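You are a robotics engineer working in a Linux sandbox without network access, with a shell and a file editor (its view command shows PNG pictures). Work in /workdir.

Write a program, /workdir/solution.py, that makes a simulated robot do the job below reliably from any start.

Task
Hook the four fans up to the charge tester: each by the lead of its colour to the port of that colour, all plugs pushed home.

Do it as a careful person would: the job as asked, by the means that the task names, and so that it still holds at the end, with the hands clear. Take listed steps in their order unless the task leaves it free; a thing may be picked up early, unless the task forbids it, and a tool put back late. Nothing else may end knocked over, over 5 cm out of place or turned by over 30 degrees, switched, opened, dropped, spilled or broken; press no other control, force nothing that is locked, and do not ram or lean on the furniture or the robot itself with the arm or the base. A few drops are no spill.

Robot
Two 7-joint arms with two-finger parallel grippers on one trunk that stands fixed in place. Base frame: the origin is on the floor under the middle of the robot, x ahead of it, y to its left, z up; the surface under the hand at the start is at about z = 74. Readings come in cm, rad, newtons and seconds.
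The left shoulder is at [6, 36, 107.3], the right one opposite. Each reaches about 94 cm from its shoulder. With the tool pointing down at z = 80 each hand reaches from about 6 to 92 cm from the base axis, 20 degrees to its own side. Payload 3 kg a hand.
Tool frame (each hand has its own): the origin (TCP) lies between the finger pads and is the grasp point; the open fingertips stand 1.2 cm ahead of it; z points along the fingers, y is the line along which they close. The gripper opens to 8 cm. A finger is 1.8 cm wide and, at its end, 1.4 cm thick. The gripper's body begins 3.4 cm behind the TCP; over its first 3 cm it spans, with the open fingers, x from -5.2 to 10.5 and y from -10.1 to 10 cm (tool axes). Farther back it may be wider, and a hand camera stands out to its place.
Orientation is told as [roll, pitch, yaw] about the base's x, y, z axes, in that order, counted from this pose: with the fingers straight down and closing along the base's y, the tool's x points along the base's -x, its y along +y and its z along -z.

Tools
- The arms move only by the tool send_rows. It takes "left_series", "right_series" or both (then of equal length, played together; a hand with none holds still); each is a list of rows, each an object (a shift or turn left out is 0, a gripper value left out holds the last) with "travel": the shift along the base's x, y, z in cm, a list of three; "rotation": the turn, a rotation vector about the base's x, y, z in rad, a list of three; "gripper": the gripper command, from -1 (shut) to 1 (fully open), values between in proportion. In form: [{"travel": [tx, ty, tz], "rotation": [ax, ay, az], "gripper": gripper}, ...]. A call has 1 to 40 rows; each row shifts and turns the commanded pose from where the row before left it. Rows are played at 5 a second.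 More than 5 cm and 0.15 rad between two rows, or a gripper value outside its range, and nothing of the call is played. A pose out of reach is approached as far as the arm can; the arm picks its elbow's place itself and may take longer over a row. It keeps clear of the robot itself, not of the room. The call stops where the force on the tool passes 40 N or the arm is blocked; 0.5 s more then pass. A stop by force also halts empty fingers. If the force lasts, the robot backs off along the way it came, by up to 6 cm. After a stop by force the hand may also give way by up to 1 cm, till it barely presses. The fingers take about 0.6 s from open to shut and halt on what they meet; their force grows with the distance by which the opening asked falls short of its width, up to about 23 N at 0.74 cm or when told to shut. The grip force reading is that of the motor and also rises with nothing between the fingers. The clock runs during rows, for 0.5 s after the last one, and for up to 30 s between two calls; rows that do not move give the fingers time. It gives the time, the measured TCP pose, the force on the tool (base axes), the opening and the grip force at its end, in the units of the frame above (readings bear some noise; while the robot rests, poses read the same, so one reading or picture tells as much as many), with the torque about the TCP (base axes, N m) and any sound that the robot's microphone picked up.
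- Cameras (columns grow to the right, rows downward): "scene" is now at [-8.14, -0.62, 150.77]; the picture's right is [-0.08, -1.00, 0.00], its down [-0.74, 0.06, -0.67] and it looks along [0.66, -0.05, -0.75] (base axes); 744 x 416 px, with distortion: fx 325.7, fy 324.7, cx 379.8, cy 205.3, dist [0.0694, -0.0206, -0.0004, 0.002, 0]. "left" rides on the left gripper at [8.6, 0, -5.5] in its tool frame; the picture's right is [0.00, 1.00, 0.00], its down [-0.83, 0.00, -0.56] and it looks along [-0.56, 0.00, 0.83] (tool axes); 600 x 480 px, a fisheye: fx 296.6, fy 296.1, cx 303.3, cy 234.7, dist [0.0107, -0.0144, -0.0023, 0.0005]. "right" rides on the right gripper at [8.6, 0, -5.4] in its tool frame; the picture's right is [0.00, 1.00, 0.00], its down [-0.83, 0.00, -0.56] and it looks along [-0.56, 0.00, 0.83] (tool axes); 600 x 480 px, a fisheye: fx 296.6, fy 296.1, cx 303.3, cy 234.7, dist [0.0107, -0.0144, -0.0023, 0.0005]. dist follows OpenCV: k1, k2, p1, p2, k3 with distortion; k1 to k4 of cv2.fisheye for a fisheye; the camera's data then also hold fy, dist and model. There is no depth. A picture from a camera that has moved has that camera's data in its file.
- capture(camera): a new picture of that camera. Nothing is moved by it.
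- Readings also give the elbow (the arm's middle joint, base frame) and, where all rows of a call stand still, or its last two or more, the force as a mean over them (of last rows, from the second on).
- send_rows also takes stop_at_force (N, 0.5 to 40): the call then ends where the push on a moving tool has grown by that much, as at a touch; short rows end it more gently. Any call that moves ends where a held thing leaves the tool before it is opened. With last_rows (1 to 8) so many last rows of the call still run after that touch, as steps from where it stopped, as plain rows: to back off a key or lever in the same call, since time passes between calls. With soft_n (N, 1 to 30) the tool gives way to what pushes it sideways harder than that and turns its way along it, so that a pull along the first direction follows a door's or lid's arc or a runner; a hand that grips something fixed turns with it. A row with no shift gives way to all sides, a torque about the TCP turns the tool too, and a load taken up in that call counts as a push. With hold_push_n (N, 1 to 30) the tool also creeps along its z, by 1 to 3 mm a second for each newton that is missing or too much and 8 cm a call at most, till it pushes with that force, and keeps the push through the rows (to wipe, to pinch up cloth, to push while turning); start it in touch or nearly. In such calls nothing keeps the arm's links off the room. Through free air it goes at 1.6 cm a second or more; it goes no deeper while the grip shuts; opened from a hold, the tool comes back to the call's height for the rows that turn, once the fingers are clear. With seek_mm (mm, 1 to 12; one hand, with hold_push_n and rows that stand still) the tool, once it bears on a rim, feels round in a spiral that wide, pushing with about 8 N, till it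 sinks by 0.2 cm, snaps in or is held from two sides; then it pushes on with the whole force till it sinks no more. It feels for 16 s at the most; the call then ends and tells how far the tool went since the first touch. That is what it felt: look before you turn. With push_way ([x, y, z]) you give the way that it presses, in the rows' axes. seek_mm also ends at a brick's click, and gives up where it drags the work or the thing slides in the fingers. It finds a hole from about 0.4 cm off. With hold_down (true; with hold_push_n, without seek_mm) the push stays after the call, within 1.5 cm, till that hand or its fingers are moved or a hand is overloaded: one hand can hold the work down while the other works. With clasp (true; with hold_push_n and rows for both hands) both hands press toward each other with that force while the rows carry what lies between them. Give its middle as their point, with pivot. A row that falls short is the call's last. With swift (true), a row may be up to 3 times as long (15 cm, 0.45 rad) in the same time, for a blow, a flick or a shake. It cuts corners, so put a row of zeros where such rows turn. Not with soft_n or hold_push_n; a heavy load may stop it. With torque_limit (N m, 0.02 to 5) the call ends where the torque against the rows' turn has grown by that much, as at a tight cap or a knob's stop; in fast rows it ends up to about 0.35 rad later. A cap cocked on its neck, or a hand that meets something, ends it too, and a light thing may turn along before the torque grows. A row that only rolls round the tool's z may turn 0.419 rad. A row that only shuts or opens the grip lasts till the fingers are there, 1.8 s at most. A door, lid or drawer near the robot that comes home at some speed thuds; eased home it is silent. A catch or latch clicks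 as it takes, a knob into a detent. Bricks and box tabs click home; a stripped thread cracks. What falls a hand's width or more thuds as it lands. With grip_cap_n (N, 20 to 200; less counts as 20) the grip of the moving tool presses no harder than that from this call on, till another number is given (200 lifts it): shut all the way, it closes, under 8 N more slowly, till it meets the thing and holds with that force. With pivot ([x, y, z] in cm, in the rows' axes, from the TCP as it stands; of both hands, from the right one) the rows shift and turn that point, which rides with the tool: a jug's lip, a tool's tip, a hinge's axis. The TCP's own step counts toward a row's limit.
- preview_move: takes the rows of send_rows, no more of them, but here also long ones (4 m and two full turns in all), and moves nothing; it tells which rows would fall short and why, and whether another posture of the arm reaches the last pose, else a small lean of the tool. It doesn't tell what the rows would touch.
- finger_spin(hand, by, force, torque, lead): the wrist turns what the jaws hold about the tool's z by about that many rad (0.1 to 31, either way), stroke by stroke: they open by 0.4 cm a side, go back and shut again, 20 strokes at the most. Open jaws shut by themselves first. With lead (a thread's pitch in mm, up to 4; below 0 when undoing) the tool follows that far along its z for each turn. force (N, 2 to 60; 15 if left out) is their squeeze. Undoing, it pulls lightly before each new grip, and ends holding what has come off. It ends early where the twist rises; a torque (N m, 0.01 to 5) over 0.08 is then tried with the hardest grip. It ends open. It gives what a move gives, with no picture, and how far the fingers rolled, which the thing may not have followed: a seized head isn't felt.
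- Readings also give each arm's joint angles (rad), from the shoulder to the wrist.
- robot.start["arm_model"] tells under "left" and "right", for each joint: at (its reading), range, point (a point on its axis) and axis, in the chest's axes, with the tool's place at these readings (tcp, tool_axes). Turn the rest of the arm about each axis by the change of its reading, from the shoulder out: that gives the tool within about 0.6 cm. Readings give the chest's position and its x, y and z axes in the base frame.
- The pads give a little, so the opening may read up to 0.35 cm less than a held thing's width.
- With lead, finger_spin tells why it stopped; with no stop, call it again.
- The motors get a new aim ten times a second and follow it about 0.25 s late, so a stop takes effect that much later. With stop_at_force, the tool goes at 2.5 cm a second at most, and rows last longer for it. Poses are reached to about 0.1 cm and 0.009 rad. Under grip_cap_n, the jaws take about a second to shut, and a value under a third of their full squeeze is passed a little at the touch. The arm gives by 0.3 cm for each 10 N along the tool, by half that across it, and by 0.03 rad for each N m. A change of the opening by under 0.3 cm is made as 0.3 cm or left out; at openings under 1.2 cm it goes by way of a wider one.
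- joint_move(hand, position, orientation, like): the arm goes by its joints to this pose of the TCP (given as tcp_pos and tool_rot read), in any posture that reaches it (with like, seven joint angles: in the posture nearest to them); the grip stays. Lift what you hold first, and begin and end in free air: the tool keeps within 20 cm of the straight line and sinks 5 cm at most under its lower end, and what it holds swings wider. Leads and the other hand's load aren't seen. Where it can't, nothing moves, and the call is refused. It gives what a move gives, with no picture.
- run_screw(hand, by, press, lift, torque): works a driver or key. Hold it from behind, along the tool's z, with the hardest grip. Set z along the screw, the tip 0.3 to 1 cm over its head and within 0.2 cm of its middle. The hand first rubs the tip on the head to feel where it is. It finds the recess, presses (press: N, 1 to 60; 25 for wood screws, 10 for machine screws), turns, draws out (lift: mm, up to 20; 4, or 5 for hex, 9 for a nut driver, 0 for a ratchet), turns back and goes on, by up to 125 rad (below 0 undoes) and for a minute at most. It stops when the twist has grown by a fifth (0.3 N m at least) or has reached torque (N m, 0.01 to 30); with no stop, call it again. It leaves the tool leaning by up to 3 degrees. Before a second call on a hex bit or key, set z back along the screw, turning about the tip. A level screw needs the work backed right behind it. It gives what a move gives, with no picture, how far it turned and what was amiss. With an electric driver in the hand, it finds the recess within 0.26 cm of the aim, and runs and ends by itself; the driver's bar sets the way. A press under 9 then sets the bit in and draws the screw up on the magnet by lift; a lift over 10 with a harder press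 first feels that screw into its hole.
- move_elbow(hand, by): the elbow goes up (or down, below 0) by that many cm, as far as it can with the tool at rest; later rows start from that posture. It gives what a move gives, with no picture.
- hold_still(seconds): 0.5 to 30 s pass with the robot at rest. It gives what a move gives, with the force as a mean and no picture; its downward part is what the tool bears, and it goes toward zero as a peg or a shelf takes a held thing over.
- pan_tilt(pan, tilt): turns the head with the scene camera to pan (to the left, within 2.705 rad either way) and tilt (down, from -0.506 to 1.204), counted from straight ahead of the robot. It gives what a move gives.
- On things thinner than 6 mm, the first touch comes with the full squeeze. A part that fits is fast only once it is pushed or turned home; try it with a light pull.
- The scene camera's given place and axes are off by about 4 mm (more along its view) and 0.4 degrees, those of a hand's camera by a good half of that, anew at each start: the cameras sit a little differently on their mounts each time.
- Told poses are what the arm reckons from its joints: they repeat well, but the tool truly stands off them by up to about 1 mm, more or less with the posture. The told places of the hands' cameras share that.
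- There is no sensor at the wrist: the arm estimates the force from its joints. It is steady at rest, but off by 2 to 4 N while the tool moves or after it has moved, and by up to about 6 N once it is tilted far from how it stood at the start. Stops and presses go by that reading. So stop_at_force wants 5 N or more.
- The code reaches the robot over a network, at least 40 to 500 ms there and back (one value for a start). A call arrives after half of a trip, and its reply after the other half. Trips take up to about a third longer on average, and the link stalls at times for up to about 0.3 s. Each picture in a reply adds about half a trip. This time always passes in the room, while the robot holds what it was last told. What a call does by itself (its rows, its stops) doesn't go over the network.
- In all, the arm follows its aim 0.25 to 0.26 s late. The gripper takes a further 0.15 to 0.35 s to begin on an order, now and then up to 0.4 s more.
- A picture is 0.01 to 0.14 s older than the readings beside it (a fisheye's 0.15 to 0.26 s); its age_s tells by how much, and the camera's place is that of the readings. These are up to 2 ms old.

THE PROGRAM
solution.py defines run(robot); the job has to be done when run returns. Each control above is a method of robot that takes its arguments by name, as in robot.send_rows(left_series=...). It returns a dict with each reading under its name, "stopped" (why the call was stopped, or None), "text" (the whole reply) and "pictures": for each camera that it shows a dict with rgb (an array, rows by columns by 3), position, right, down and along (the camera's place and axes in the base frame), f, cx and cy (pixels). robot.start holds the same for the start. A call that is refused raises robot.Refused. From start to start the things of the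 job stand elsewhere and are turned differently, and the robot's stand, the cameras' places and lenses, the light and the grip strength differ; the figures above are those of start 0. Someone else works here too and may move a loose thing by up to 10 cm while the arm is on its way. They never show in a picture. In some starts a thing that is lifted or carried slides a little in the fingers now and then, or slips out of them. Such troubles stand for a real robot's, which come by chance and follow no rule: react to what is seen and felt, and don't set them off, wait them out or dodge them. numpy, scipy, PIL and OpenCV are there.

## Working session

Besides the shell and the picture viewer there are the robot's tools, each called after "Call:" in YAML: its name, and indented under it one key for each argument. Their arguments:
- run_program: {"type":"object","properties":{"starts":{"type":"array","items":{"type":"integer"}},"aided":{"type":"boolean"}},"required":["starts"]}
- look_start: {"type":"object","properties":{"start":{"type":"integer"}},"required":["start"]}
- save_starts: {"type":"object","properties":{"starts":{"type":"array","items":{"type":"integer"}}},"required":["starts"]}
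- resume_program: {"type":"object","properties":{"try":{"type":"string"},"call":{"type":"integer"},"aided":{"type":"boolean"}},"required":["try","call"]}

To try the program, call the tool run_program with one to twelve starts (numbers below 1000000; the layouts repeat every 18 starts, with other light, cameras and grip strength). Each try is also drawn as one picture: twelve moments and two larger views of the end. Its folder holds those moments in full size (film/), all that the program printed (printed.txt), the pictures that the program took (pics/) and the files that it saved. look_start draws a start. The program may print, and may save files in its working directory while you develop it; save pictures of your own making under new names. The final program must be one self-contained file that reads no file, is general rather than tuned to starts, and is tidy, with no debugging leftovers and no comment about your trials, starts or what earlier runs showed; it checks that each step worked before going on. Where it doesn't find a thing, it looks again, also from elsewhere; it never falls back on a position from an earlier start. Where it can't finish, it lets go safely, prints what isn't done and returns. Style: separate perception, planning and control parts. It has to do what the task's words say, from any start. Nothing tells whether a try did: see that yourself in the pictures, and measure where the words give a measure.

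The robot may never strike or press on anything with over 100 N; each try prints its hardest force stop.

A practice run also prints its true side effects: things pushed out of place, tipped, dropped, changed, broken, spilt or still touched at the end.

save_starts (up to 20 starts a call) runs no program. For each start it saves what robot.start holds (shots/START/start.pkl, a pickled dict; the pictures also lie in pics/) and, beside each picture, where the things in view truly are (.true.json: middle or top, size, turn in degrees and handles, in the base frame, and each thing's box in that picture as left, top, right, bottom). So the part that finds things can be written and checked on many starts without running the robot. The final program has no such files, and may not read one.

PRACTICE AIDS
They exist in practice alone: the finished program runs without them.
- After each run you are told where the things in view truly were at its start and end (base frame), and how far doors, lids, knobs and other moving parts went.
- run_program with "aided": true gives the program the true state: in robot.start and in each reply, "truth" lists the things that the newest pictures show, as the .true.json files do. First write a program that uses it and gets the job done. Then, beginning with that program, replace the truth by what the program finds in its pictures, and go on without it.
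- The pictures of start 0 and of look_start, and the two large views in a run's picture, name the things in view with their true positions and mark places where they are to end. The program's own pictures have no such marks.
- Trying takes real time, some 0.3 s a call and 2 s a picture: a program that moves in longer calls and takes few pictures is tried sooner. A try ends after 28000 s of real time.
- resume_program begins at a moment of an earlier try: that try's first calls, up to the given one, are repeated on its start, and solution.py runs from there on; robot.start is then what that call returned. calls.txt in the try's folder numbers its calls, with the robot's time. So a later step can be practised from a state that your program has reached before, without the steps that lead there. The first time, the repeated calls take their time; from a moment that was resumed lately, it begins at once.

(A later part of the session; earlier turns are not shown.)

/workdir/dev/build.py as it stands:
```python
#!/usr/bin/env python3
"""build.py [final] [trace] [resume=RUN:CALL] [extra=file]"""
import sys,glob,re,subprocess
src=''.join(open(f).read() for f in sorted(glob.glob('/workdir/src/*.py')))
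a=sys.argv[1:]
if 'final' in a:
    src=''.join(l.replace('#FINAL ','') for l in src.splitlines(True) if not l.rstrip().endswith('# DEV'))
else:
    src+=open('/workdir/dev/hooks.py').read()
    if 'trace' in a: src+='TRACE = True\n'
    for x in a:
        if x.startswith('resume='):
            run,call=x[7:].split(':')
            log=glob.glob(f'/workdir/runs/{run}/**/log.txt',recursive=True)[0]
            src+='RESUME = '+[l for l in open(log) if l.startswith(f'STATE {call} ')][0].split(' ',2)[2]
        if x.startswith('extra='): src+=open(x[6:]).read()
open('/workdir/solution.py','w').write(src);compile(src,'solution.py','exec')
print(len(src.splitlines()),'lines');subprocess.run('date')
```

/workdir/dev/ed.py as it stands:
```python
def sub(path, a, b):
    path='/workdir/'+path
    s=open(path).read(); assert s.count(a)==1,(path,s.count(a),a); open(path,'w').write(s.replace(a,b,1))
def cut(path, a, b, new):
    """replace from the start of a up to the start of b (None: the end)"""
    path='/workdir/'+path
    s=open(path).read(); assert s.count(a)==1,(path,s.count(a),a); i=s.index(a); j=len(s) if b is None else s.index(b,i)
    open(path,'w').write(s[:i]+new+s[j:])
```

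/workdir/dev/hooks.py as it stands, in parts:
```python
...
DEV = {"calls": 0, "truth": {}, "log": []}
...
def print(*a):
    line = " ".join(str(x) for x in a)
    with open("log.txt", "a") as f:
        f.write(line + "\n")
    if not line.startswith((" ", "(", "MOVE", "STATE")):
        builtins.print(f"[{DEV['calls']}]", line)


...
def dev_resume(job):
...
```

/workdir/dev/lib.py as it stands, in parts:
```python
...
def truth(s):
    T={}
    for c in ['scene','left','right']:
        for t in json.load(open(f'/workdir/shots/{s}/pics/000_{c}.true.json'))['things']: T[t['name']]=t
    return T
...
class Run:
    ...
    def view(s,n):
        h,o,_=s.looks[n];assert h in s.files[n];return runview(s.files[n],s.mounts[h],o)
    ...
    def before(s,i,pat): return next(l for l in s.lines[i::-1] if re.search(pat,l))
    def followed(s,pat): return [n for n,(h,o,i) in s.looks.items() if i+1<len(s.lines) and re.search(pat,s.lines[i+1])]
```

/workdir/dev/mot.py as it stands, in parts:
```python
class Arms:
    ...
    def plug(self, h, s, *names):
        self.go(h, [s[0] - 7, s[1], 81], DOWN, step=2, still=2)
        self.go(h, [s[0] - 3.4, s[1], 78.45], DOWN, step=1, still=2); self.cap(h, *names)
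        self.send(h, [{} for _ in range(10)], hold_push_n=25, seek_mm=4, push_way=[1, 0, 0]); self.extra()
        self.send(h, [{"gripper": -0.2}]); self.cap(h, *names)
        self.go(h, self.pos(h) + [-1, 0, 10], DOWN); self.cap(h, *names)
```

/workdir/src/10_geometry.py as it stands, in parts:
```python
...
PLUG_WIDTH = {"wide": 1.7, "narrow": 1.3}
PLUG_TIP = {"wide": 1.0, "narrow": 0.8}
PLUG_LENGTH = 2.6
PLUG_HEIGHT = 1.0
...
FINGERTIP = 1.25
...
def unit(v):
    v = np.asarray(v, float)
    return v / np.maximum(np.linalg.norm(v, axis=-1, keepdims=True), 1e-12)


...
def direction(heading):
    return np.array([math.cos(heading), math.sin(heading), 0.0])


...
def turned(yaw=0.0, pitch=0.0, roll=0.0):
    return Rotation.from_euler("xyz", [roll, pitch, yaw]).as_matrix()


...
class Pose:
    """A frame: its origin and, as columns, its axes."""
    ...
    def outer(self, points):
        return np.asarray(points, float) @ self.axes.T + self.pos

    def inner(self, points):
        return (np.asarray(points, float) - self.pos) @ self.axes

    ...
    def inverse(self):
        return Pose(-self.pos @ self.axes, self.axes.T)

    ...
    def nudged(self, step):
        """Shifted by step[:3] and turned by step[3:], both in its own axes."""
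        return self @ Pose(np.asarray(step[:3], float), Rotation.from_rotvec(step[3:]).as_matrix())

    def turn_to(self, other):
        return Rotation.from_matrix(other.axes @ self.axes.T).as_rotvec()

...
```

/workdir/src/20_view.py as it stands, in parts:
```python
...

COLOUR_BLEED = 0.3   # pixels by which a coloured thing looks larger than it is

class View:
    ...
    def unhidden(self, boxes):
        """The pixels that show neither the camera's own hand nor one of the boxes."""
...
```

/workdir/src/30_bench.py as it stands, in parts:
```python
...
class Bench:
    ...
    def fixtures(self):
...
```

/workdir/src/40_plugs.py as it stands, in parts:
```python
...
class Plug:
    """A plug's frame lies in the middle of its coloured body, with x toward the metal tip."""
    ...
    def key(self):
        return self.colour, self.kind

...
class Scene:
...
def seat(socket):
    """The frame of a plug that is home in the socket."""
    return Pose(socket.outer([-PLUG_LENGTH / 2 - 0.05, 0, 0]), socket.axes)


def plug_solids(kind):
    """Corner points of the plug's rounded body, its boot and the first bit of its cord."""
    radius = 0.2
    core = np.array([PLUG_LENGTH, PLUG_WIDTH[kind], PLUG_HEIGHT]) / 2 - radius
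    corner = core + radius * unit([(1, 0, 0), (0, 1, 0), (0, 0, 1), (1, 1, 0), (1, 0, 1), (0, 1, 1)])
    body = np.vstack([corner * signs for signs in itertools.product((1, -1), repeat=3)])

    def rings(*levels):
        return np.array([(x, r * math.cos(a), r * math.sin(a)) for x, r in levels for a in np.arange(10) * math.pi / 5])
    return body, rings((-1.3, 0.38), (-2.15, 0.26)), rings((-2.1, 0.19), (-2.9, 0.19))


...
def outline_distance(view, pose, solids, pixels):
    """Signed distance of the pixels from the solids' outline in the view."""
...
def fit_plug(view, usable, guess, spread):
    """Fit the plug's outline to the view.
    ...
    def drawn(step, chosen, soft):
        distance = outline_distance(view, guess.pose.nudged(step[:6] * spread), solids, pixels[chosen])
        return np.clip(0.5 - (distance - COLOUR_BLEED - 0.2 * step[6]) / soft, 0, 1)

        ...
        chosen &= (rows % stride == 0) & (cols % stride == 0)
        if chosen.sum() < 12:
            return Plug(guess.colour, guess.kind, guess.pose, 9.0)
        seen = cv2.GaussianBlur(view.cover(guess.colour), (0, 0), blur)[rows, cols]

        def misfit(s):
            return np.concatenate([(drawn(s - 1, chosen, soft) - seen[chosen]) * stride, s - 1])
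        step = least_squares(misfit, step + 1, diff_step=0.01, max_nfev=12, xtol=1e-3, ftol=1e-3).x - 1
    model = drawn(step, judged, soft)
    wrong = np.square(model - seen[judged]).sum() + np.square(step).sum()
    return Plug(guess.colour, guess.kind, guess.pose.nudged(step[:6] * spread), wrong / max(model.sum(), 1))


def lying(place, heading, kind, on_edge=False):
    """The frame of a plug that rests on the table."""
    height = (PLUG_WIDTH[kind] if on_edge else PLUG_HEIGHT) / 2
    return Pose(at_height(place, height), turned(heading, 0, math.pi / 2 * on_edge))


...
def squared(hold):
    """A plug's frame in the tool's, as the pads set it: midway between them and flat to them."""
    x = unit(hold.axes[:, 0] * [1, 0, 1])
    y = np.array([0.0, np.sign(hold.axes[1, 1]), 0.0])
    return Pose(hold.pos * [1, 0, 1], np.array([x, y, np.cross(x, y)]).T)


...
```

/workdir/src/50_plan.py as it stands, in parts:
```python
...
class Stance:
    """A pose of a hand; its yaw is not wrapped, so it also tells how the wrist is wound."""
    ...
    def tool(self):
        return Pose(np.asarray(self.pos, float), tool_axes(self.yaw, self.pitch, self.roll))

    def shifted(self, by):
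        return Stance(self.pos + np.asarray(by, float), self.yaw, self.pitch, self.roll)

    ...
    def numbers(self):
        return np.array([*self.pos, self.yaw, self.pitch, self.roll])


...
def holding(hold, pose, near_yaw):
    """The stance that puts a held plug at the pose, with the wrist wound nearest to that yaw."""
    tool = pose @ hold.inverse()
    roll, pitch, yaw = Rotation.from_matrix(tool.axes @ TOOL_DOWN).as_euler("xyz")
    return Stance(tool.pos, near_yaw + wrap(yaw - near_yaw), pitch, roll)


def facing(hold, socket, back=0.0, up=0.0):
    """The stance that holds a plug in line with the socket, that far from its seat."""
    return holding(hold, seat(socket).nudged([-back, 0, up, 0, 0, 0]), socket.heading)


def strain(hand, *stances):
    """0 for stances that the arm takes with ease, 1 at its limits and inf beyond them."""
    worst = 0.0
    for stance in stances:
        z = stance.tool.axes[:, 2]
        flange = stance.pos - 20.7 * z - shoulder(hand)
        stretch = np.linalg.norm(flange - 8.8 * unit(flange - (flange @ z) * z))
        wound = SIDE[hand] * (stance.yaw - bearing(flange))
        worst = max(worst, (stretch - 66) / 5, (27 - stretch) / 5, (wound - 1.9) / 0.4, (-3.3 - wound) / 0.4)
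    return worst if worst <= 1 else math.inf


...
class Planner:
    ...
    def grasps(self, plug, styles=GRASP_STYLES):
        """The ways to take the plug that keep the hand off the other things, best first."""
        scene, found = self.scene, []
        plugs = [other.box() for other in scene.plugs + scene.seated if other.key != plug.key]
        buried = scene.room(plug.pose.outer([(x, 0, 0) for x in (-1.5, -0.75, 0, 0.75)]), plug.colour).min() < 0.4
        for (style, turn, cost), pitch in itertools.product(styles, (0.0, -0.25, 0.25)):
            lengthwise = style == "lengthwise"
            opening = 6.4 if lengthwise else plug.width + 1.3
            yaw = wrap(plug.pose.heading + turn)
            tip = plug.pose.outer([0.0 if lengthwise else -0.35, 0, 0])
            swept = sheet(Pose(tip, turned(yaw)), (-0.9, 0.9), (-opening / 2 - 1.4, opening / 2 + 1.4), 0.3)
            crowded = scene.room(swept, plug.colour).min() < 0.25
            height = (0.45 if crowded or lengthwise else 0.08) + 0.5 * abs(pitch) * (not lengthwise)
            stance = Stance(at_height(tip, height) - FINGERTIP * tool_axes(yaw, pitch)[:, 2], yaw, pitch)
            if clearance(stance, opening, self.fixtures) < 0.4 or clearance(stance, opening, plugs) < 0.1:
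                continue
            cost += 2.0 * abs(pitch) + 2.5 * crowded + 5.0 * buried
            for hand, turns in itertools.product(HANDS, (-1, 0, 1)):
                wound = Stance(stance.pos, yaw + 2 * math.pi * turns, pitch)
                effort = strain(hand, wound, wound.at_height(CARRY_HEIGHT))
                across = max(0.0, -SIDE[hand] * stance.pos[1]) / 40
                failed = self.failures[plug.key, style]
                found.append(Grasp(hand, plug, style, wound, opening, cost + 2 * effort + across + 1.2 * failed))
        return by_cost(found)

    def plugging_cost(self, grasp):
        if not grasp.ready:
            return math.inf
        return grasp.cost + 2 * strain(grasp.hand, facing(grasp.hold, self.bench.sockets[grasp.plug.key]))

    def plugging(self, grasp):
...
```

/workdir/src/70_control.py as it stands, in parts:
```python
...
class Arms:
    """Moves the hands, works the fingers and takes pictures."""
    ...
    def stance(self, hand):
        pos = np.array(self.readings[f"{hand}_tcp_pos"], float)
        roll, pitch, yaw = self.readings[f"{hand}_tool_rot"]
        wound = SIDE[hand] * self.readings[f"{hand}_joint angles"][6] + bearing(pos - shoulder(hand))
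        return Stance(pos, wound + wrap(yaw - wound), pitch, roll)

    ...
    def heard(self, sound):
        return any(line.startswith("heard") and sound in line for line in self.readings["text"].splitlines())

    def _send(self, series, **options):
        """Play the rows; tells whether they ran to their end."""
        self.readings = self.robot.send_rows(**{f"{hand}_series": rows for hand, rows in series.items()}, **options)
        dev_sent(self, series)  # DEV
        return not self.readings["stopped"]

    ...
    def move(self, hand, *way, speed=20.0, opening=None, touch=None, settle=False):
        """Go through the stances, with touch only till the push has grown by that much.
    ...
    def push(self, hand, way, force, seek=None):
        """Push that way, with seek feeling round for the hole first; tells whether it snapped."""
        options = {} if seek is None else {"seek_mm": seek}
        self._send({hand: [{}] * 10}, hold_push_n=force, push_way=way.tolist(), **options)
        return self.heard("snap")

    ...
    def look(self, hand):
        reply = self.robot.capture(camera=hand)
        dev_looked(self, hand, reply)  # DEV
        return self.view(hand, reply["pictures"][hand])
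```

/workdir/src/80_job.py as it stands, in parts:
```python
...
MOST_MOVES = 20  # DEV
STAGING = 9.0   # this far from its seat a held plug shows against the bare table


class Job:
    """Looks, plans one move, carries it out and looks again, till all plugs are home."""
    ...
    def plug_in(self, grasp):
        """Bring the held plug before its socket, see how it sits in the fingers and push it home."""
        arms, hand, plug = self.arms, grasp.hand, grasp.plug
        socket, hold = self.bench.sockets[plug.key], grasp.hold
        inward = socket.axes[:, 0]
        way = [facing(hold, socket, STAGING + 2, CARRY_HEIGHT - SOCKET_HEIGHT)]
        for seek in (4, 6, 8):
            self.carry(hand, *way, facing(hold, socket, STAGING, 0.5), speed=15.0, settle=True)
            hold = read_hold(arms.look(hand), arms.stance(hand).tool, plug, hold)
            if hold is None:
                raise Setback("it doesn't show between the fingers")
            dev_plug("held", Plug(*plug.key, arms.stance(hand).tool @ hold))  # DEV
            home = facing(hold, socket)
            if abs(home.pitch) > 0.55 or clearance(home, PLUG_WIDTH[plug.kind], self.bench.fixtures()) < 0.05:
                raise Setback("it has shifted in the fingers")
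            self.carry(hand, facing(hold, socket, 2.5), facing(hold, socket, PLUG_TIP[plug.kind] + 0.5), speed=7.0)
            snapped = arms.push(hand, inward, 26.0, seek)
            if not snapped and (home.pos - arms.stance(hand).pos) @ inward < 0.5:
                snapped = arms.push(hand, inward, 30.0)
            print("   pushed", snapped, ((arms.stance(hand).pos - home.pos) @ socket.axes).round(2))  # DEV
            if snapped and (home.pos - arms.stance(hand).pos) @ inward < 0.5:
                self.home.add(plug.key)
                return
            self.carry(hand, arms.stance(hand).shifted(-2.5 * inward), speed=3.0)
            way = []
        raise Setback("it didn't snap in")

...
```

View /workdir/pics/a.png

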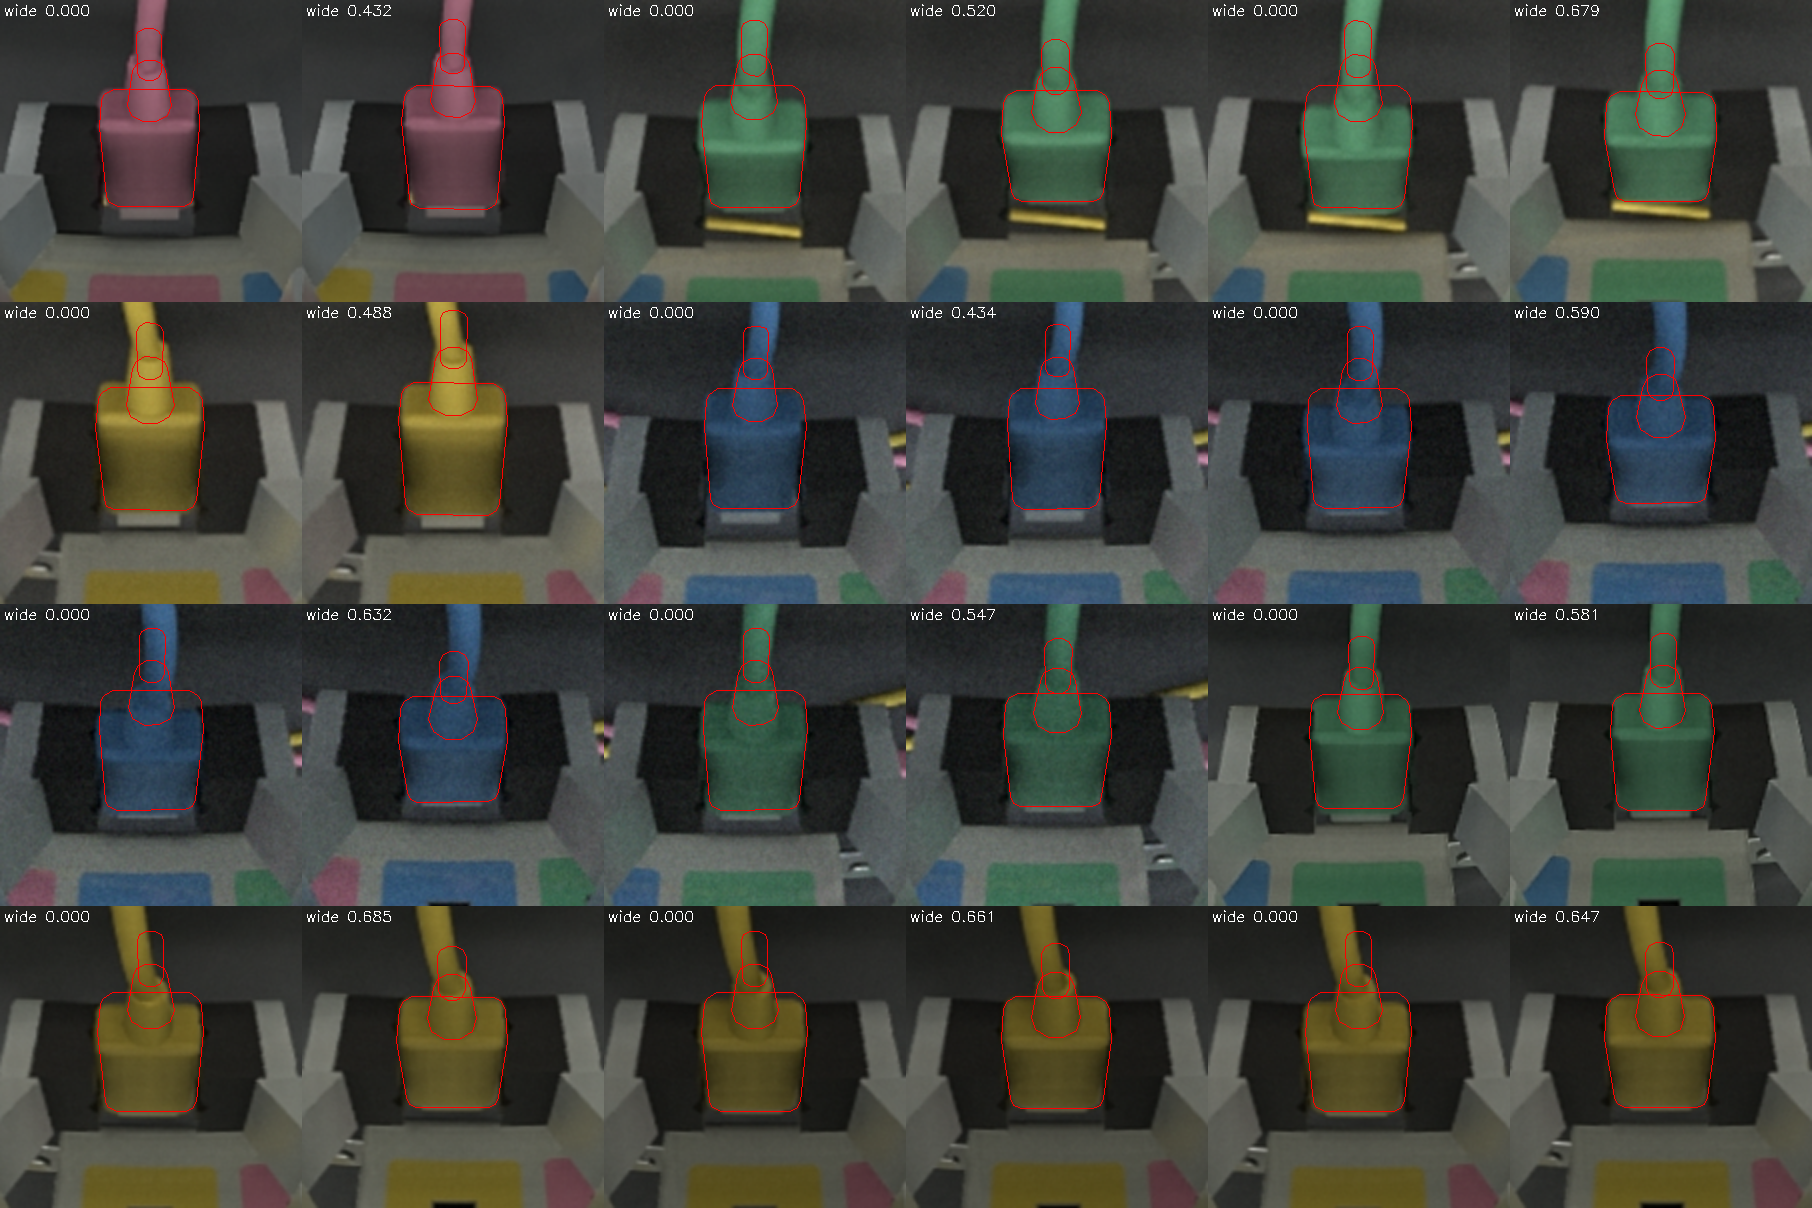

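```bash
cd /workdir/dev; python3 - <<'E'
from ed import *
sub('src/40_plugs.py','''    model = drawn(step, judged, soft)
''','''    judged &= outline_distance(view, pose, solids, pixels) < 0.4 * scale
    model = drawn(step, judged, soft)
''')
sub('src/80_job.py','facing(hold, socket, STAGING, 0.5)','facing(hold, socket, STAGING)')
E
cat > t_hold.py <<'E'
from lib import *
for name in ('012_start13','012_start0','012_start10'):
    r=Run(name)
    for n in r.followed('hold misfit'):
        v=r.view(n);i=r.looks[n][2];key=eval(re.search(r"\(.*?\)",r.before(i,'^MOVE'))[0])
        st=Stance(*(lambda a:(a[:3],*a[3:]))(np.array(re.search(r'\[(.*?)\]',r.before(i,'^MOVE'))[1].split(),float)))
        hold=st.tool.inverse()@lying(st.tool.outer([0,0,FINGERTIP])+0.35*direction(st.yaw),st.yaw,key[1])
        g=Plug(*key,v.tool@hold);f=fit_plug(v,np.ones_like(v.clear),g,(0.3, 0.03, 0.15, 0.01, 0.08, 0.01))
        print(round(f.misfit,3),end=' ')
E
python3 t_hold.py; echo; awk '/#190 /,/#207 /' ../runs/012_start0/log.txt | grep -vE "seen|STATE|options" | cut -c1-330; python3 t_plugs.py | cut -c1-150 | tail -12
```

```text
0.028 0.015 0.013 0.012 0.011 0.011 0.012 0.01 0.011 0.011 0.012 0.012 0.018 0.019 0.012 0.011 0.013 0.015 0.015 0.016 0.016 0.015 0.014 0.015 0.016 0.008 0.01 0.016 0.015 0.04 0.013 0.172 0.018 0.016 0.017 0.196 0.016 0.197 0.015 0.189 0.015 0.204 0.016 0.196 0.015 0.192 0.015 0.194 
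     #190 381.9 r [41.97, -50.02, 111.94] [0.002, 0.002, 0.001] F [-1.0, -0.8, 0.5] 7.97 0.1 q -0.2 -0.5 -0.1 2.5 -0.1 1.2 -0.3
     #191 385.9 l [43.14, 8.72, 84.08] [-0.005, 0.252, 1.567] F [2.2, -0.5, -0.1] 2.96 0.1 q 0.8 0.2 -0.1 2.6 0.8 0.3 1.5
     #192 look left 2.96
   close ('green', 'wide') [43.3  8.9 74.5] 90 rise 1  0.008 true-est [-0.04  0.01 -0.02] dyaw -1 tilt 90 z [74.0, 75.0]
MOVE ('green', 'wide') left ahead [43.31  8.9  75.42  1.57  0.25  0.  ] cost 1.7 lay None
     #193 388.2 l [43.34, 8.9, 77.37] [0.004, 0.25, 1.569] F [1.0, -1.1, 0.3] 2.96 0.1 q 0.7 0.4 0.0 2.5 1.0 0.2 1.2
     #194 390.0 l [43.35, 8.88, 75.45] [0.004, 0.25, 1.569] F [0.9, -0.2, 0.8] 2.96 0.1 q 0.6 0.5 0.1 2.4 1.1 0.2 1.2
     #195 391.2 l [43.34, 8.88, 75.46] [-0.005, 0.251, 1.567] F [0.8, -0.5, 0.0] 1.63 23.1 q 0.6 0.5 0.1 2.4 1.1 0.2 1.2
     #196 393.0 l [43.26, 8.87, 82.97] [0.004, 0.252, 1.56] F [-0.1, -0.9, -0.4] 1.62 22.5 q 0.7 0.2 -0.1 2.5 0.8 0.3 1.5
     #197 399.4 l [51.47, 53.07, 126.96] [0.002, 0.244, 1.569] F [0.4, -2.0, 0.6] 1.62 23.0 q 0.2 -0.2 -0.6 1.7 0.1 1.7 1.2
     #198 407.7 l [51.17, 9.72, 99.96] [-0.002, 0.253, -1.565] F [1.0, 0.3, 0.1] 1.63 22.5 q 0.6 0.1 -0.0 2.1 -0.2 1.1 -0.9
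     #199 411.7 l [56.87, 0.76, 78.93] [-0.003, 0.25, -0.01] F [0.6, 0.1, 0.0] 1.62 23.2 q 0.7 0.7 -0.1 1.7 0.3 0.9 0.4
     #200 look left 1.62
      hold misfit 0.008 [-0.07 -0.01  0.02] [-0.    -0.073  0.003]
   held ('green', 'wide') [56.8  0.8 78. ] -1 rise 4  0.000 true-est [ 0.05  0.04 -0.14] dyaw 1 tilt 90 z [77.4, 78.5]
     #201 414.2 l [64.53, 0.74, 78.47] [0.002, 0.323, -0.005] F [0.2, 0.2, -0.5] 1.62 23.1 q 0.6 1.0 -0.1 1.3 0.3 1.2 0.4
     #202 417.9 l [65.67, 0.72, 78.64] [0.005, 0.33, -0.002] F [-5.2, 2.9, 1.3] 1.62 22.9 q 0.6 1.0 -0.1 1.2 0.3 1.2 0.4 the left tool went since the first touch: [0.54, 0.07, 0.06] stopped in row 10 (left hand): it sank and bears again, or is held from two sides
     #203 420.5 l [65.67, 0.72, 78.64] [0.005, 0.33, -0.002] F [-29.9, 11.4, 9.3] 1.62 22.9 q 0.6 1.0 -0.1 1.2 0.3 1.2 0.4
   pushed False [-0.3  -0.01  0.15]
     #204 422.5 l [64.01, 0.73, 78.63] [0.004, 0.331, -0.002] F [0.4, -0.8, -0.2] 1.62 23.2 q 0.6 1.0 -0.1 1.3 0.3 1.2 0.4
     #205 424.5 l [56.94, 0.74, 78.9] [0.002, 0.323, -0.002] F [1.5, -0.2, -0.2] 1.62 22.8 q 0.6 0.8 -0.1 1.7 0.3 1.0 0.4
     #206 look left 1.62
      hold misfit 0.009 [ 0.   -0.01  0.02] [ 0.003 -0.088  0.004]
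   held ('green', 'wide') [56.9  0.7 78. ] -0 rise 5  0.000 true-est [ 0.04  0.06 -0.14] dyaw 0 tilt 89 z [77.4, 78.5]
The wide green plug needs another go: it has shifted in the fingers.
     #207 427.8 l [53.24, 0.75, 76.2] [0.0, 0.251, 0.002] F [0.3, -1.1, 0.5] 1.62 23.2 q 0.7 0.7 -0.1 1.9 0.3 0.8 0.4
2 ('green', 'wide') 0.013 [ 0.225 -0.174  0.003] 0.6
2 ('blue', 'narrow') 0.013 [ 0.094 -0.144  0.001] -1.0
2 ('blue', 'wide') 0.015 [ 0.255 -0.094  0.   ] 0.7
022_right ('blue', 'wide') ('blue', 'wide') False [0.153 0.042 0.033] 0.3 [('wide', np.False_, 0.012), ('narrow', np.False_, 0.153)]
024_right ('pink', 'narrow') ('pink', 'narrow') False [0.237 0.063 0.021] -1.6 [('narrow', np.False_, 0.013), ('narrow', np.True_, 0.057)]
024_right ('green', 'narrow') ('green', 'narrow') False [0.149 0.029 0.065] 1.4 [('narrow', np.False_, 0.013), ('narrow', np.True_, 0.037)]
024_right ('blue', 'wide') ('blue', 'wide') False [0.176 0.079 0.141] 0.1 [('wide', np.False_, 0.013), ('narrow', np.False_, 0.158)]
029_left ('green', 'wide') ('green', 'wide') False [0.214 0.025 0.037] -0.1 [('wide', np.False_, 0.004), ('narrow', np.False_, 0.228)]
029_left ('blue', 'narrow') ('blue', 'narrow') False [0.278 0.019 0.106] -1.9 [('narrow', np.False_, 0.007), ('narrow', np.True_, 0.025)]
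032_left ('green', 'wide') ('green', 'wide') False [-0.317  0.098 -0.005] 174.1 [('wide', np.False_, 0.193), ('wide', np.True_, 0.214)]
032_left ('blue', 'narrow') ('blue', 'narrow') False [0.207 0.031 0.031] 0.5 [('narrow', np.False_, 0.006), ('wide', np.True_, 0.102)]
038_left ('pink', 'wide') ('pink', 'wide') False [-0.021 -0.224 -0.032] -1.0 [('wide', np.False_, 0.011), ('wide', np.True_, 0.047)]
```

```bash
cd /workdir/dev; cat > e5.py <<'E'


def run(robot):
    job = Job(Arms(robot)); dev_resume(job); arms = job.arms; hand = "right"
    key = ("blue", "wide"); socket = job.bench.sockets[key]; inward = socket.axes[:, 0]
    def true_hold():
        arms.look(hand); t = DEV["truth"]["wide blue plug"]
        return squared(arms.stance(hand).tool.inverse() @ Pose(np.array(t["centre"]), turned(math.radians(t["yaw"] + 90), math.radians(90 - t["tilt"])))), t
    for pitch, yaw, dz in ((0, 0, 0), (0.07, 0, 0), (-0.07, 0, 0), (0.14, 0, 0), (-0.14, 0, 0), (0, 0.07, 0), (0, 0, 0.3), (0, 0, -0.3)):
        hold, t = true_hold()
        tipf = Pose(np.array([2.3, 0, 0]), np.eye(3))
        hold = hold @ tipf @ Pose(np.array([0, 0, -dz]), turned(-yaw, -pitch)) @ tipf.inverse()
        home = facing(hold, socket)
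        arms.move(hand, facing(hold, socket, 2.5), facing(hold, socket, 1.5), speed=7.0)
        snapped = arms.push(hand, inward, 26.0, 4)
        t = true_hold()[1]
        print("TRY", pitch, yaw, dz, snapped, (arms.stance(hand).numbers() - home.numbers()).round(2), t["centre"], t["tilt"], t["yaw"])
        if not snapped:
            arms._send({hand: [{}] * 10}, hold_push_n=26, push_way=inward.tolist(), soft_n=3)
            snapped = arms.heard("snap"); t = true_hold()[1]
            print("soft", snapped, (arms.stance(hand).numbers() - home.numbers()).round(2), t["centre"], t["tilt"], t["yaw"])
        arms.move(hand, arms.stance(hand).shifted(-3 * inward), speed=2.0)
E
./build.py resume=012_start0:21 extra=e5.py; python3 - <<'E'
from lib import *
T=truth(0);print(T['wide blue plug']);print(T['narrow blue plug'])
E
```

```text
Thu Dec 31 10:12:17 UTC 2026
1484 lines
{'name': 'wide blue plug', 'centre': [51.1, -38.4, 74.5], 'size': [1.7, 1.0, 4.6], 'yaw': -175.0, 'tilt': 90, 'foot_top_z': [74.0, 75.0], 'box': [183, 135, 215, 151]}
{'name': 'narrow blue plug', 'centre': [44.1, 12.2, 74.5], 'size': [1.3, 1.0, 4.4], 'yaw': 8.0, 'tilt': 90, 'foot_top_z': [74.0, 75.0], 'box': [517, 109, 540, 125]}
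```

Call:
resume_program:
  try: "012_start0"
  call: 35
  aided: true

```text
start 0: the program ran to its end; ended at 165 s after 42 calls; force stops 0; side effects: ct lead blue a is still touched; picture: runs/013_start0/film.png
truly, at the start (base frame, cm): pink lead middle [57.3, -20.5, 74.3]; wide pink plug middle [63.2, 4.4, 74.6], turned -14.0 degrees; narrow pink plug middle [51.5, -45.3, 74.5], turned 164.0 degrees; green lead middle [42.8, -19.5, 74.2]; wide green plug middle [39.7, 5.9, 74.5], turned 7.0 degrees; narrow green plug middle [45.8, -44.8, 74.5], turned -173.0 degrees; yellow lead middle [61.2, 3.4, 74.2]; wide yellow plug middle [66.9, -21.5, 74.5], turned -167.0 degrees; narrow yellow plug middle [55.5, 28.2, 74.5], turned 13.0 degrees; blue lead middle [47.8, -13.0, 74.2]; wide blue plug middle [51.1, -38.4, 74.5], turned -175.0 degrees; narrow blue plug middle [44.1, 12.2, 74.5], turned 8.0 degrees
truly, at the end (base frame, cm): pink lead middle [57.3, -20.5, 74.3]; wide pink plug middle [63.2, 4.4, 74.6], turned -14.0 degrees; narrow pink plug middle [51.5, -45.3, 74.5], turned 164.0 degrees; green lead middle [42.8, -19.5, 74.2]; wide green plug middle [39.7, 5.9, 74.5], turned 7.0 degrees; narrow green plug middle [45.8, -44.8, 74.5], turned -172.0 degrees; yellow lead middle [61.2, 3.4, 74.2]; wide yellow plug middle [66.9, -21.5, 74.5], turned -167.0 degrees; narrow yellow plug middle [55.5, 28.2, 74.5], turned 13.0 degrees; blue lead middle [44.5, -16.9, 74.8]; wide blue plug middle [63.0, -4.4, 77.5], turned -90.0 degrees; narrow blue plug middle [35.0, -39.2, 74.5], turned 166.0 degrees
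[25] TRY 0 0 0 True [ 0.01  0.11  0.03  0.    0.03 -0.  ] [65.9, -4.4, 77.6] 89 -90.0
[30] TRY 0.07 0 0 True [ 0.    0.11 -0.03 -0.    0.04 -0.  ] [65.9, -4.4, 77.7] 86 -90.0
[35] TRY -0.07 0 0 True [ 0.12  0.13  0.17  0.    0.05 -0.01] [65.9, -4.4, 77.6] 91 -90.0
[40] TRY 0.14 0 0 False [-0.3   0.11 -0.05 -0.    0.04  0.  ] [65.5, -4.4, 77.9] 81 -90.0
[42] soft False [-0.18  0.1  -0.01 -0.01  0.1   0.  ] [65.5, -4.4, 78.0] 80 -90.0
[47] TRY -0.14 0 0 True [0.63 0.09 0.59 0.   0.07 0.01] [65.9, -4.4, 77.7] 86 -90.0
[52] TRY 0 0.07 0 True [ 0.13  0.19  0.05 -0.03  0.02 -0.  ] [65.9, -4.5, 77.6] 89 -88.0
[57] TRY 0 0 0.3 True [ 0.1   0.11 -0.22  0.    0.03 -0.  ] [65.8, -4.4, 77.7] 86 -90.0
[62] TRY 0 0 -0.3 True [ 0.08  0.11  0.27  0.    0.03 -0.01] [65.9, -4.4, 77.6] 91 -90.0
```

```bash
cd /workdir; grep -v look runs/013_start0/log.txt | sed 's/ q [-0-9. ]*/ /; s/stopped in row//; s/(right hand)//' | cut -c1-220
```

```text
     #23 75.5 r [64.01, -4.49, 78.8] [0.002, -0.002, -0.003] F [-2.8, -0.2, -2.7] 1.6 23.4 
     #24 79.2 r [65.52, -4.36, 78.84] [-0.005, 0.031, 0.0] F [-1.3, 0.6, 0.4] 1.6 22.6 the right tool went since the first touch: [0.95, 0.15, 0.05] heard: snap  10 : it sank and bears again, or is held from two sides
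TRY 0 0 0 True [ 0.01  0.11  0.03  0.    0.03 -0.  ] [65.9, -4.4, 77.6] 89 -90.0
     #26 82.0 r [62.67, -4.34, 78.79] [-0.005, 0.033, 0.002] F [-1.1, 0.0, -0.7] 1.6 23.1 heard: pop
     #28 83.6 r [64.07, -4.46, 78.97] [-0.002, 0.087, -0.007] F [-1.5, 0.1, -0.6] 1.6 23.2 
     #29 87.7 r [65.61, -4.36, 78.95] [-0.005, 0.124, -0.007] F [-3.5, 1.0, -0.9] 1.6 23.2 the right tool went since the first touch: [0.67, 0.05, -0.02] heard: snap  10 : it sank and bears again, or is held from two sid
TRY 0.07 0 0 True [ 0.    0.11 -0.03 -0.    0.04 -0.  ] [65.9, -4.4, 77.7] 86 -90.0
     #31 90.5 r [62.75, -4.36, 78.92] [-0.005, 0.129, -0.007] F [0.7, -0.2, -1.0] 1.6 22.9 heard: pop
     #33 92.1 r [63.9, -4.45, 78.64] [0.002, -0.028, 0.002] F [-1.3, -0.7, 0.0] 1.6 22.6 
     #34 96.4 r [65.56, -4.34, 78.79] [-0.014, 0.026, 0.0] F [-2.7, -0.6, 0.0] 1.6 23.1 the right tool went since the first touch: [0.67, 0.05, 0.14] heard: snap  10 : it sank and bears again, or is held from two sides
TRY -0.07 0 0 True [ 0.12  0.13  0.17  0.    0.05 -0.01] [65.9, -4.4, 77.6] 91 -90.0
     #36 99.2 r [62.64, -4.34, 78.71] [-0.014, 0.025, 0.002] F [-0.2, 0.8, -0.7] 1.6 23.2 heard: pop
     #38 100.8 r [64.21, -4.5, 79.2] [0.0, 0.179, -0.003] F [-0.7, -0.1, -1.6] 1.6 23.0 
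     #39 115.3 r [65.43, -4.36, 79.14] [0.002, 0.227, -0.004] F [-4.7, -0.6, 0.8] 1.6 22.9 the right tool went since the first touch: [0.32, 0.04, -0.02]  10 : it sank and bears again, or is held from two sides
TRY 0.14 0 0 False [-0.3   0.11 -0.05 -0.    0.04  0.  ] [65.5, -4.4, 77.9] 81 -90.0
     #41 118.1 r [65.55, -4.37, 79.18] [0.0, 0.278, -0.014] F [-25.8, -1.2, 1.4] 1.6 22.7 
soft False [-0.18  0.1  -0.01 -0.01  0.1   0.  ] [65.5, -4.4, 78.0] 80 -90.0
     #43 120.9 r [63.51, -4.53, 79.38] [0.008, 0.267, -0.012] F [0.4, 0.4, -1.4] 1.6 22.9 
     #45 122.8 r [64.06, -4.52, 78.64] [0.0, 0.035, -0.007] F [-2.0, 0.6, -1.4] 1.6 22.7 
     #46 133.5 r [66.22, -4.38, 79.23] [0.007, 0.11, 0.0] F [-1.7, 1.2, -3.0] 1.6 23.1 the right tool went since the first touch: [1.33, 0.04, 0.59] heard: snap  10 : it sank and bears again, or is held from two sides
TRY -0.14 0 0 True [0.63 0.09 0.59 0.   0.07 0.01] [65.9, -4.4, 77.7] 86 -90.0
     #48 136.3 r [63.32, -4.33, 79.19] [0.007, 0.112, 0.0] F [0.2, 0.0, -2.4] 1.6 22.6 heard: pop
     #50 137.9 r [64.55, -4.66, 79.12] [0.0, 0.044, 0.071] F [-1.8, 0.2, -2.4] 1.6 22.7 
     #51 142.3 r [66.22, -4.43, 79.17] [-0.002, 0.061, 0.033] F [-1.5, -0.6, -1.1] 1.6 22.7 the right tool went since the first touch: [0.65, 0.1, 0.02] heard: snap  10 : it sank and bears again, or is held from two side
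TRY 0 0.07 0 True [ 0.13  0.19  0.05 -0.03  0.02 -0.  ] [65.9, -4.5, 77.6] 89 -88.0
     #53 145.2 r [63.26, -4.41, 79.11] [-0.002, 0.07, 0.042] F [0.2, 0.0, -2.2] 1.6 22.3 heard: pop
     #55 146.8 r [64.7, -4.52, 79.42] [-0.004, 0.033, -0.007] F [-0.4, 0.6, -1.7] 1.6 23.2 
     #56 151.8 r [66.28, -4.36, 79.22] [-0.004, 0.067, 0.002] F [-8.6, -3.4, 1.1] 1.6 23.8 the right tool went since the first touch: [0.99, 0.14, -0.16] heard: snap  10 : it sank and bears again, or is held from two sid
TRY 0 0 0.3 True [ 0.1   0.11 -0.22  0.    0.03 -0.  ] [65.8, -4.4, 77.7] 86 -90.0
     #58 154.6 r [63.38, -4.37, 79.17] [-0.003, 0.068, 0.002] F [-1.8, 0.7, -0.7] 1.6 22.5 heard: pop
     #60 156.2 r [64.75, -4.48, 78.86] [-0.002, 0.0, 0.0] F [-0.9, -1.0, -1.9] 1.6 22.7 
     #61 162.3 r [66.33, -4.36, 79.09] [-0.007, 0.031, 0.001] F [-3.6, -1.5, 2.1] 1.6 22.3 the right tool went since the first touch: [0.95, 0.08, 0.31] heard: snap  10 : it sank and bears again, or is held from two side
TRY 0 0 -0.3 True [ 0.08  0.11  0.27  0.    0.03 -0.01] [65.9, -4.4, 77.6] 91 -90.0
     #63 165.1 r [63.43, -4.33, 79.07] [-0.008, 0.033, 0.001] F [-0.9, -1.1, -1.3] 1.6 23.1 heard: pop
```

```bash
cd /workdir/dev; cat > t_model.py <<'E'
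import lib
from lib import *
S=[]
for name in ('012_start13','012_start0','012_start10','011_start13'):
    r=Run(name);c=0
    for n in r.followed(r'close.*tilt 90 z \[74.0, 75.0\]')[:4]:
        l=r.lines[r.looks[n][2]+1];m=re.search(r"(\(.*?\)) \[(.*?)\] (-?\d+)",l);key=eval(m[1]);v=r.view(n)
        S.append(('close',v,v.unhidden(r.bench.fixtures()),Plug(*key,lying(np.array(m[2].split(),float),math.radians(int(m[3])),key[1]))))
for name,ns in (('012_start0',(35,200)),('012_start10',(81,))):
    r=Run(name)
    for n in ns:
        v=r.view(n);i=r.looks[n][2];key=eval(re.search(r"\(.*?\)",r.before(i,'^MOVE'))[0])
        st=Stance(*(lambda a:(a[:3],*a[3:]))(np.array(re.search(r'\[(.*?)\]',r.before(i,'^MOVE'))[1].split(),float)))
        hold=st.tool.inverse()@lying(st.tool.outer([0,0,FINGERTIP])+0.35*direction(st.yaw),st.yaw,key[1])
        S.append(('hold',v,np.ones_like(v.clear),Plug(*key,v.tool@hold)))
def setm(rad,r0,r1,rc,dL,dW,bl):
    def ps(kind):
        core = np.array([PLUG_LENGTH+dL, PLUG_WIDTH[kind]+dW, PLUG_HEIGHT]) / 2 - rad
        corner = core + rad * unit([(1, 0, 0), (0, 1, 0), (0, 0, 1), (1, 1, 0), (1, 0, 1), (0, 1, 1),(1,1,1)])
        body = np.vstack([corner * signs for signs in itertools.product((1, -1), repeat=3)])
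        def rings(*levels): return np.array([(x, r * math.cos(a), r * math.sin(a)) for x, r in levels for a in np.arange(10) * math.pi / 5])
        return body, rings((-1.3, r0), (-2.3, r1)), rings((-2.2, rc), (-2.9, rc))
    lib.plug_solids=ps;lib.COLOUR_BLEED=bl
def ev(p):
    setm(*p);out=[]
    for t,v,u,g in S:
        f=fit_plug(v,u,g,(1,1,0.3,0.02,0.2,0.3) if t=='close' else (0.3,0.1,0.3,0.01,0.2,0.01))
        out.append((t=='hold',f.misfit,g.pose.inner(f.pose.pos)[2],-(g.pose.turn_to(f.pose)@g.pose.axes)[1]))
    o=np.array(out);h=o[:,0]>0
    print(p,'close',o[~h,1:].mean(0).round(4),o[~h,2:].std(0).round(3),'hold',o[h,1].mean().round(4),o[h,2:].round(2).tolist())
for p in [(0.2,.38,.26,.19,0,0,.3),(0.14,.38,.26,.19,0,0,.3),(0.08,.38,.26,.19,0,0,.3),(0.14,.41,.28,.2,0,0,.3),(0.14,.38,.28,.2,0,0,.3),(0.14,.38,.28,.2,0,0,.6),(0.14,.38,.28,.2,0,0,.0),(0.14,.38,.28,.2,0.06,0,.3)]: ev(p)
E
python3 t_model.py
```

```text
(0.2, 0.38, 0.26, 0.19, 0, 0, 0.3) close [0.006 0.228 0.071] [0.088 0.046] hold 0.0103 [[-0.13, 0.04], [0.07, 0.06], [0.04, -0.01]]
(0.14, 0.38, 0.26, 0.19, 0, 0, 0.3) close [0.008 0.095 0.015] [0.066 0.029] hold 0.0122 [[-0.18, 0.01], [-0.03, 0.02], [-0.04, -0.03]]
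(0.08, 0.38, 0.26, 0.19, 0, 0, 0.3) close [ 0.011  0.004 -0.022] [0.071 0.065] hold 0.0147 [[-0.26, -0.01], [-0.1, -0.01], [-0.1, -0.05]]
(0.14, 0.41, 0.28, 0.2, 0, 0, 0.3) close [ 0.006  0.114 -0.006] [0.068 0.018] hold 0.01 [[-0.18, 0.01], [-0.0, 0.01], [-0.03, -0.03]]
(0.14, 0.38, 0.28, 0.2, 0, 0, 0.3) close [ 0.007  0.103 -0.001] [0.069 0.021] hold 0.0107 [[-0.18, 0.01], [-0.0, 0.01], [-0.03, -0.03]]
(0.14, 0.38, 0.28, 0.2, 0, 0, 0.6) close [ 0.006 -0.043 -0.008] [0.068 0.018] hold 0.0103 [[-0.26, 0.01], [-0.1, 0.02], [-0.1, -0.03]]
(0.14, 0.38, 0.28, 0.2, 0, 0, 0.0) close [ 0.009  0.273 -0.007] [0.064 0.02 ] hold 0.0113 [[-0.11, 0.01], [0.08, 0.01], [0.05, -0.04]]
(0.14, 0.38, 0.28, 0.2, 0.06, 0, 0.3) close [ 0.007  0.066 -0.065] [0.076 0.041] hold 0.0114 [[-0.19, -0.01], [-0.03, -0.03], [-0.04, -0.05]]
```

```bash
cd /workdir/dev; python3 - <<'E'
from ed import *
P='src/40_plugs.py'
sub(P,'radius = 0.2\n','radius = 0.16\n')
sub(P,'(1, 0, 1), (0, 1, 1)])','(1, 0, 1), (0, 1, 1), (1, 1, 1)])')
sub(P,'rings((-1.3, 0.38), (-2.15, 0.26)), rings((-2.1, 0.19), (-2.9, 0.19))','rings((-1.3, 0.41), (-2.3, 0.28)), rings((-2.2, 0.2), (-2.9, 0.2))')
sub('src/20_view.py','COLOUR_BLEED = 0.3','COLOUR_BLEED = 0.4')
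P='src/50_plan.py'
cut(P,'def facing(','def strain(','''def facing(hold, socket, back=0.0, up=0.0, nose_up=0.0):
    """The stance that holds a plug in line with the socket, that far from its seat."""
    tip = np.array([PLUG_LENGTH / 2 + 0.5, 0, 0])
    pose = seat(socket).nudged([tip[0] - back, 0, up, 0, -nose_up, 0]).nudged([*-tip, 0, 0, 0])
    return holding(hold, pose, socket.heading)


def showing(socket):
    """The stance before the socket in which a held plug shows against the bare table."""
    return Stance(socket.outer([-11.0, 0, 1.0]), socket.heading)


''')
sub(P,'''        return grasp.cost + 2 * strain(grasp.hand, facing(grasp.hold, self.bench.sockets[grasp.plug.key]))
''','''        home = facing(grasp.hold, self.bench.sockets[grasp.plug.key])
        return grasp.cost + 2 * strain(grasp.hand, home) if home.pitch < 0.16 else math.inf
''')
sub(P,'(0.0, -0.25, 0.25)):','(0.0, -0.25, 0.15, 0.25)):')
J='src/80_job.py'
sub(J,'STAGING = 9.0   # this far from its seat a held plug shows against the bare table\n','''# Tries at a socket: how widely to feel for it (mm), and how much to raise the plug's nose,
# which the push itself lowers again.
INSERTIONS = ((4, 0.03), (6, 0.10), (8, -0.02))
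''')
sub(J,'STAGING + 2','10.0')
sub(J,'for seek in (4, 6, 8):','for seek, nose_up in INSERTIONS:')
sub(J,'facing(hold, socket, STAGING)','showing(socket)')
sub(J,'home = facing(hold, socket)','home = facing(hold, socket, nose_up=nose_up)')
sub(J,'facing(hold, socket, 2.5), facing(hold, socket, PLUG_TIP[plug.kind] + 0.5), speed=7.0)','home.shifted(-3.0 * inward), home.shifted(-(PLUG_TIP[plug.kind] + 0.5) * inward), speed=7.0)')
sub(J,'''            print("   pushed"''','''            print("   pushed"''')
sub(J,'if snapped and (home.pos - arms.stance(hand).pos) @ inward < 0.5:','if snapped:')
E
./build.py
```

```text
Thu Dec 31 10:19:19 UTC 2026
1471 lines
```

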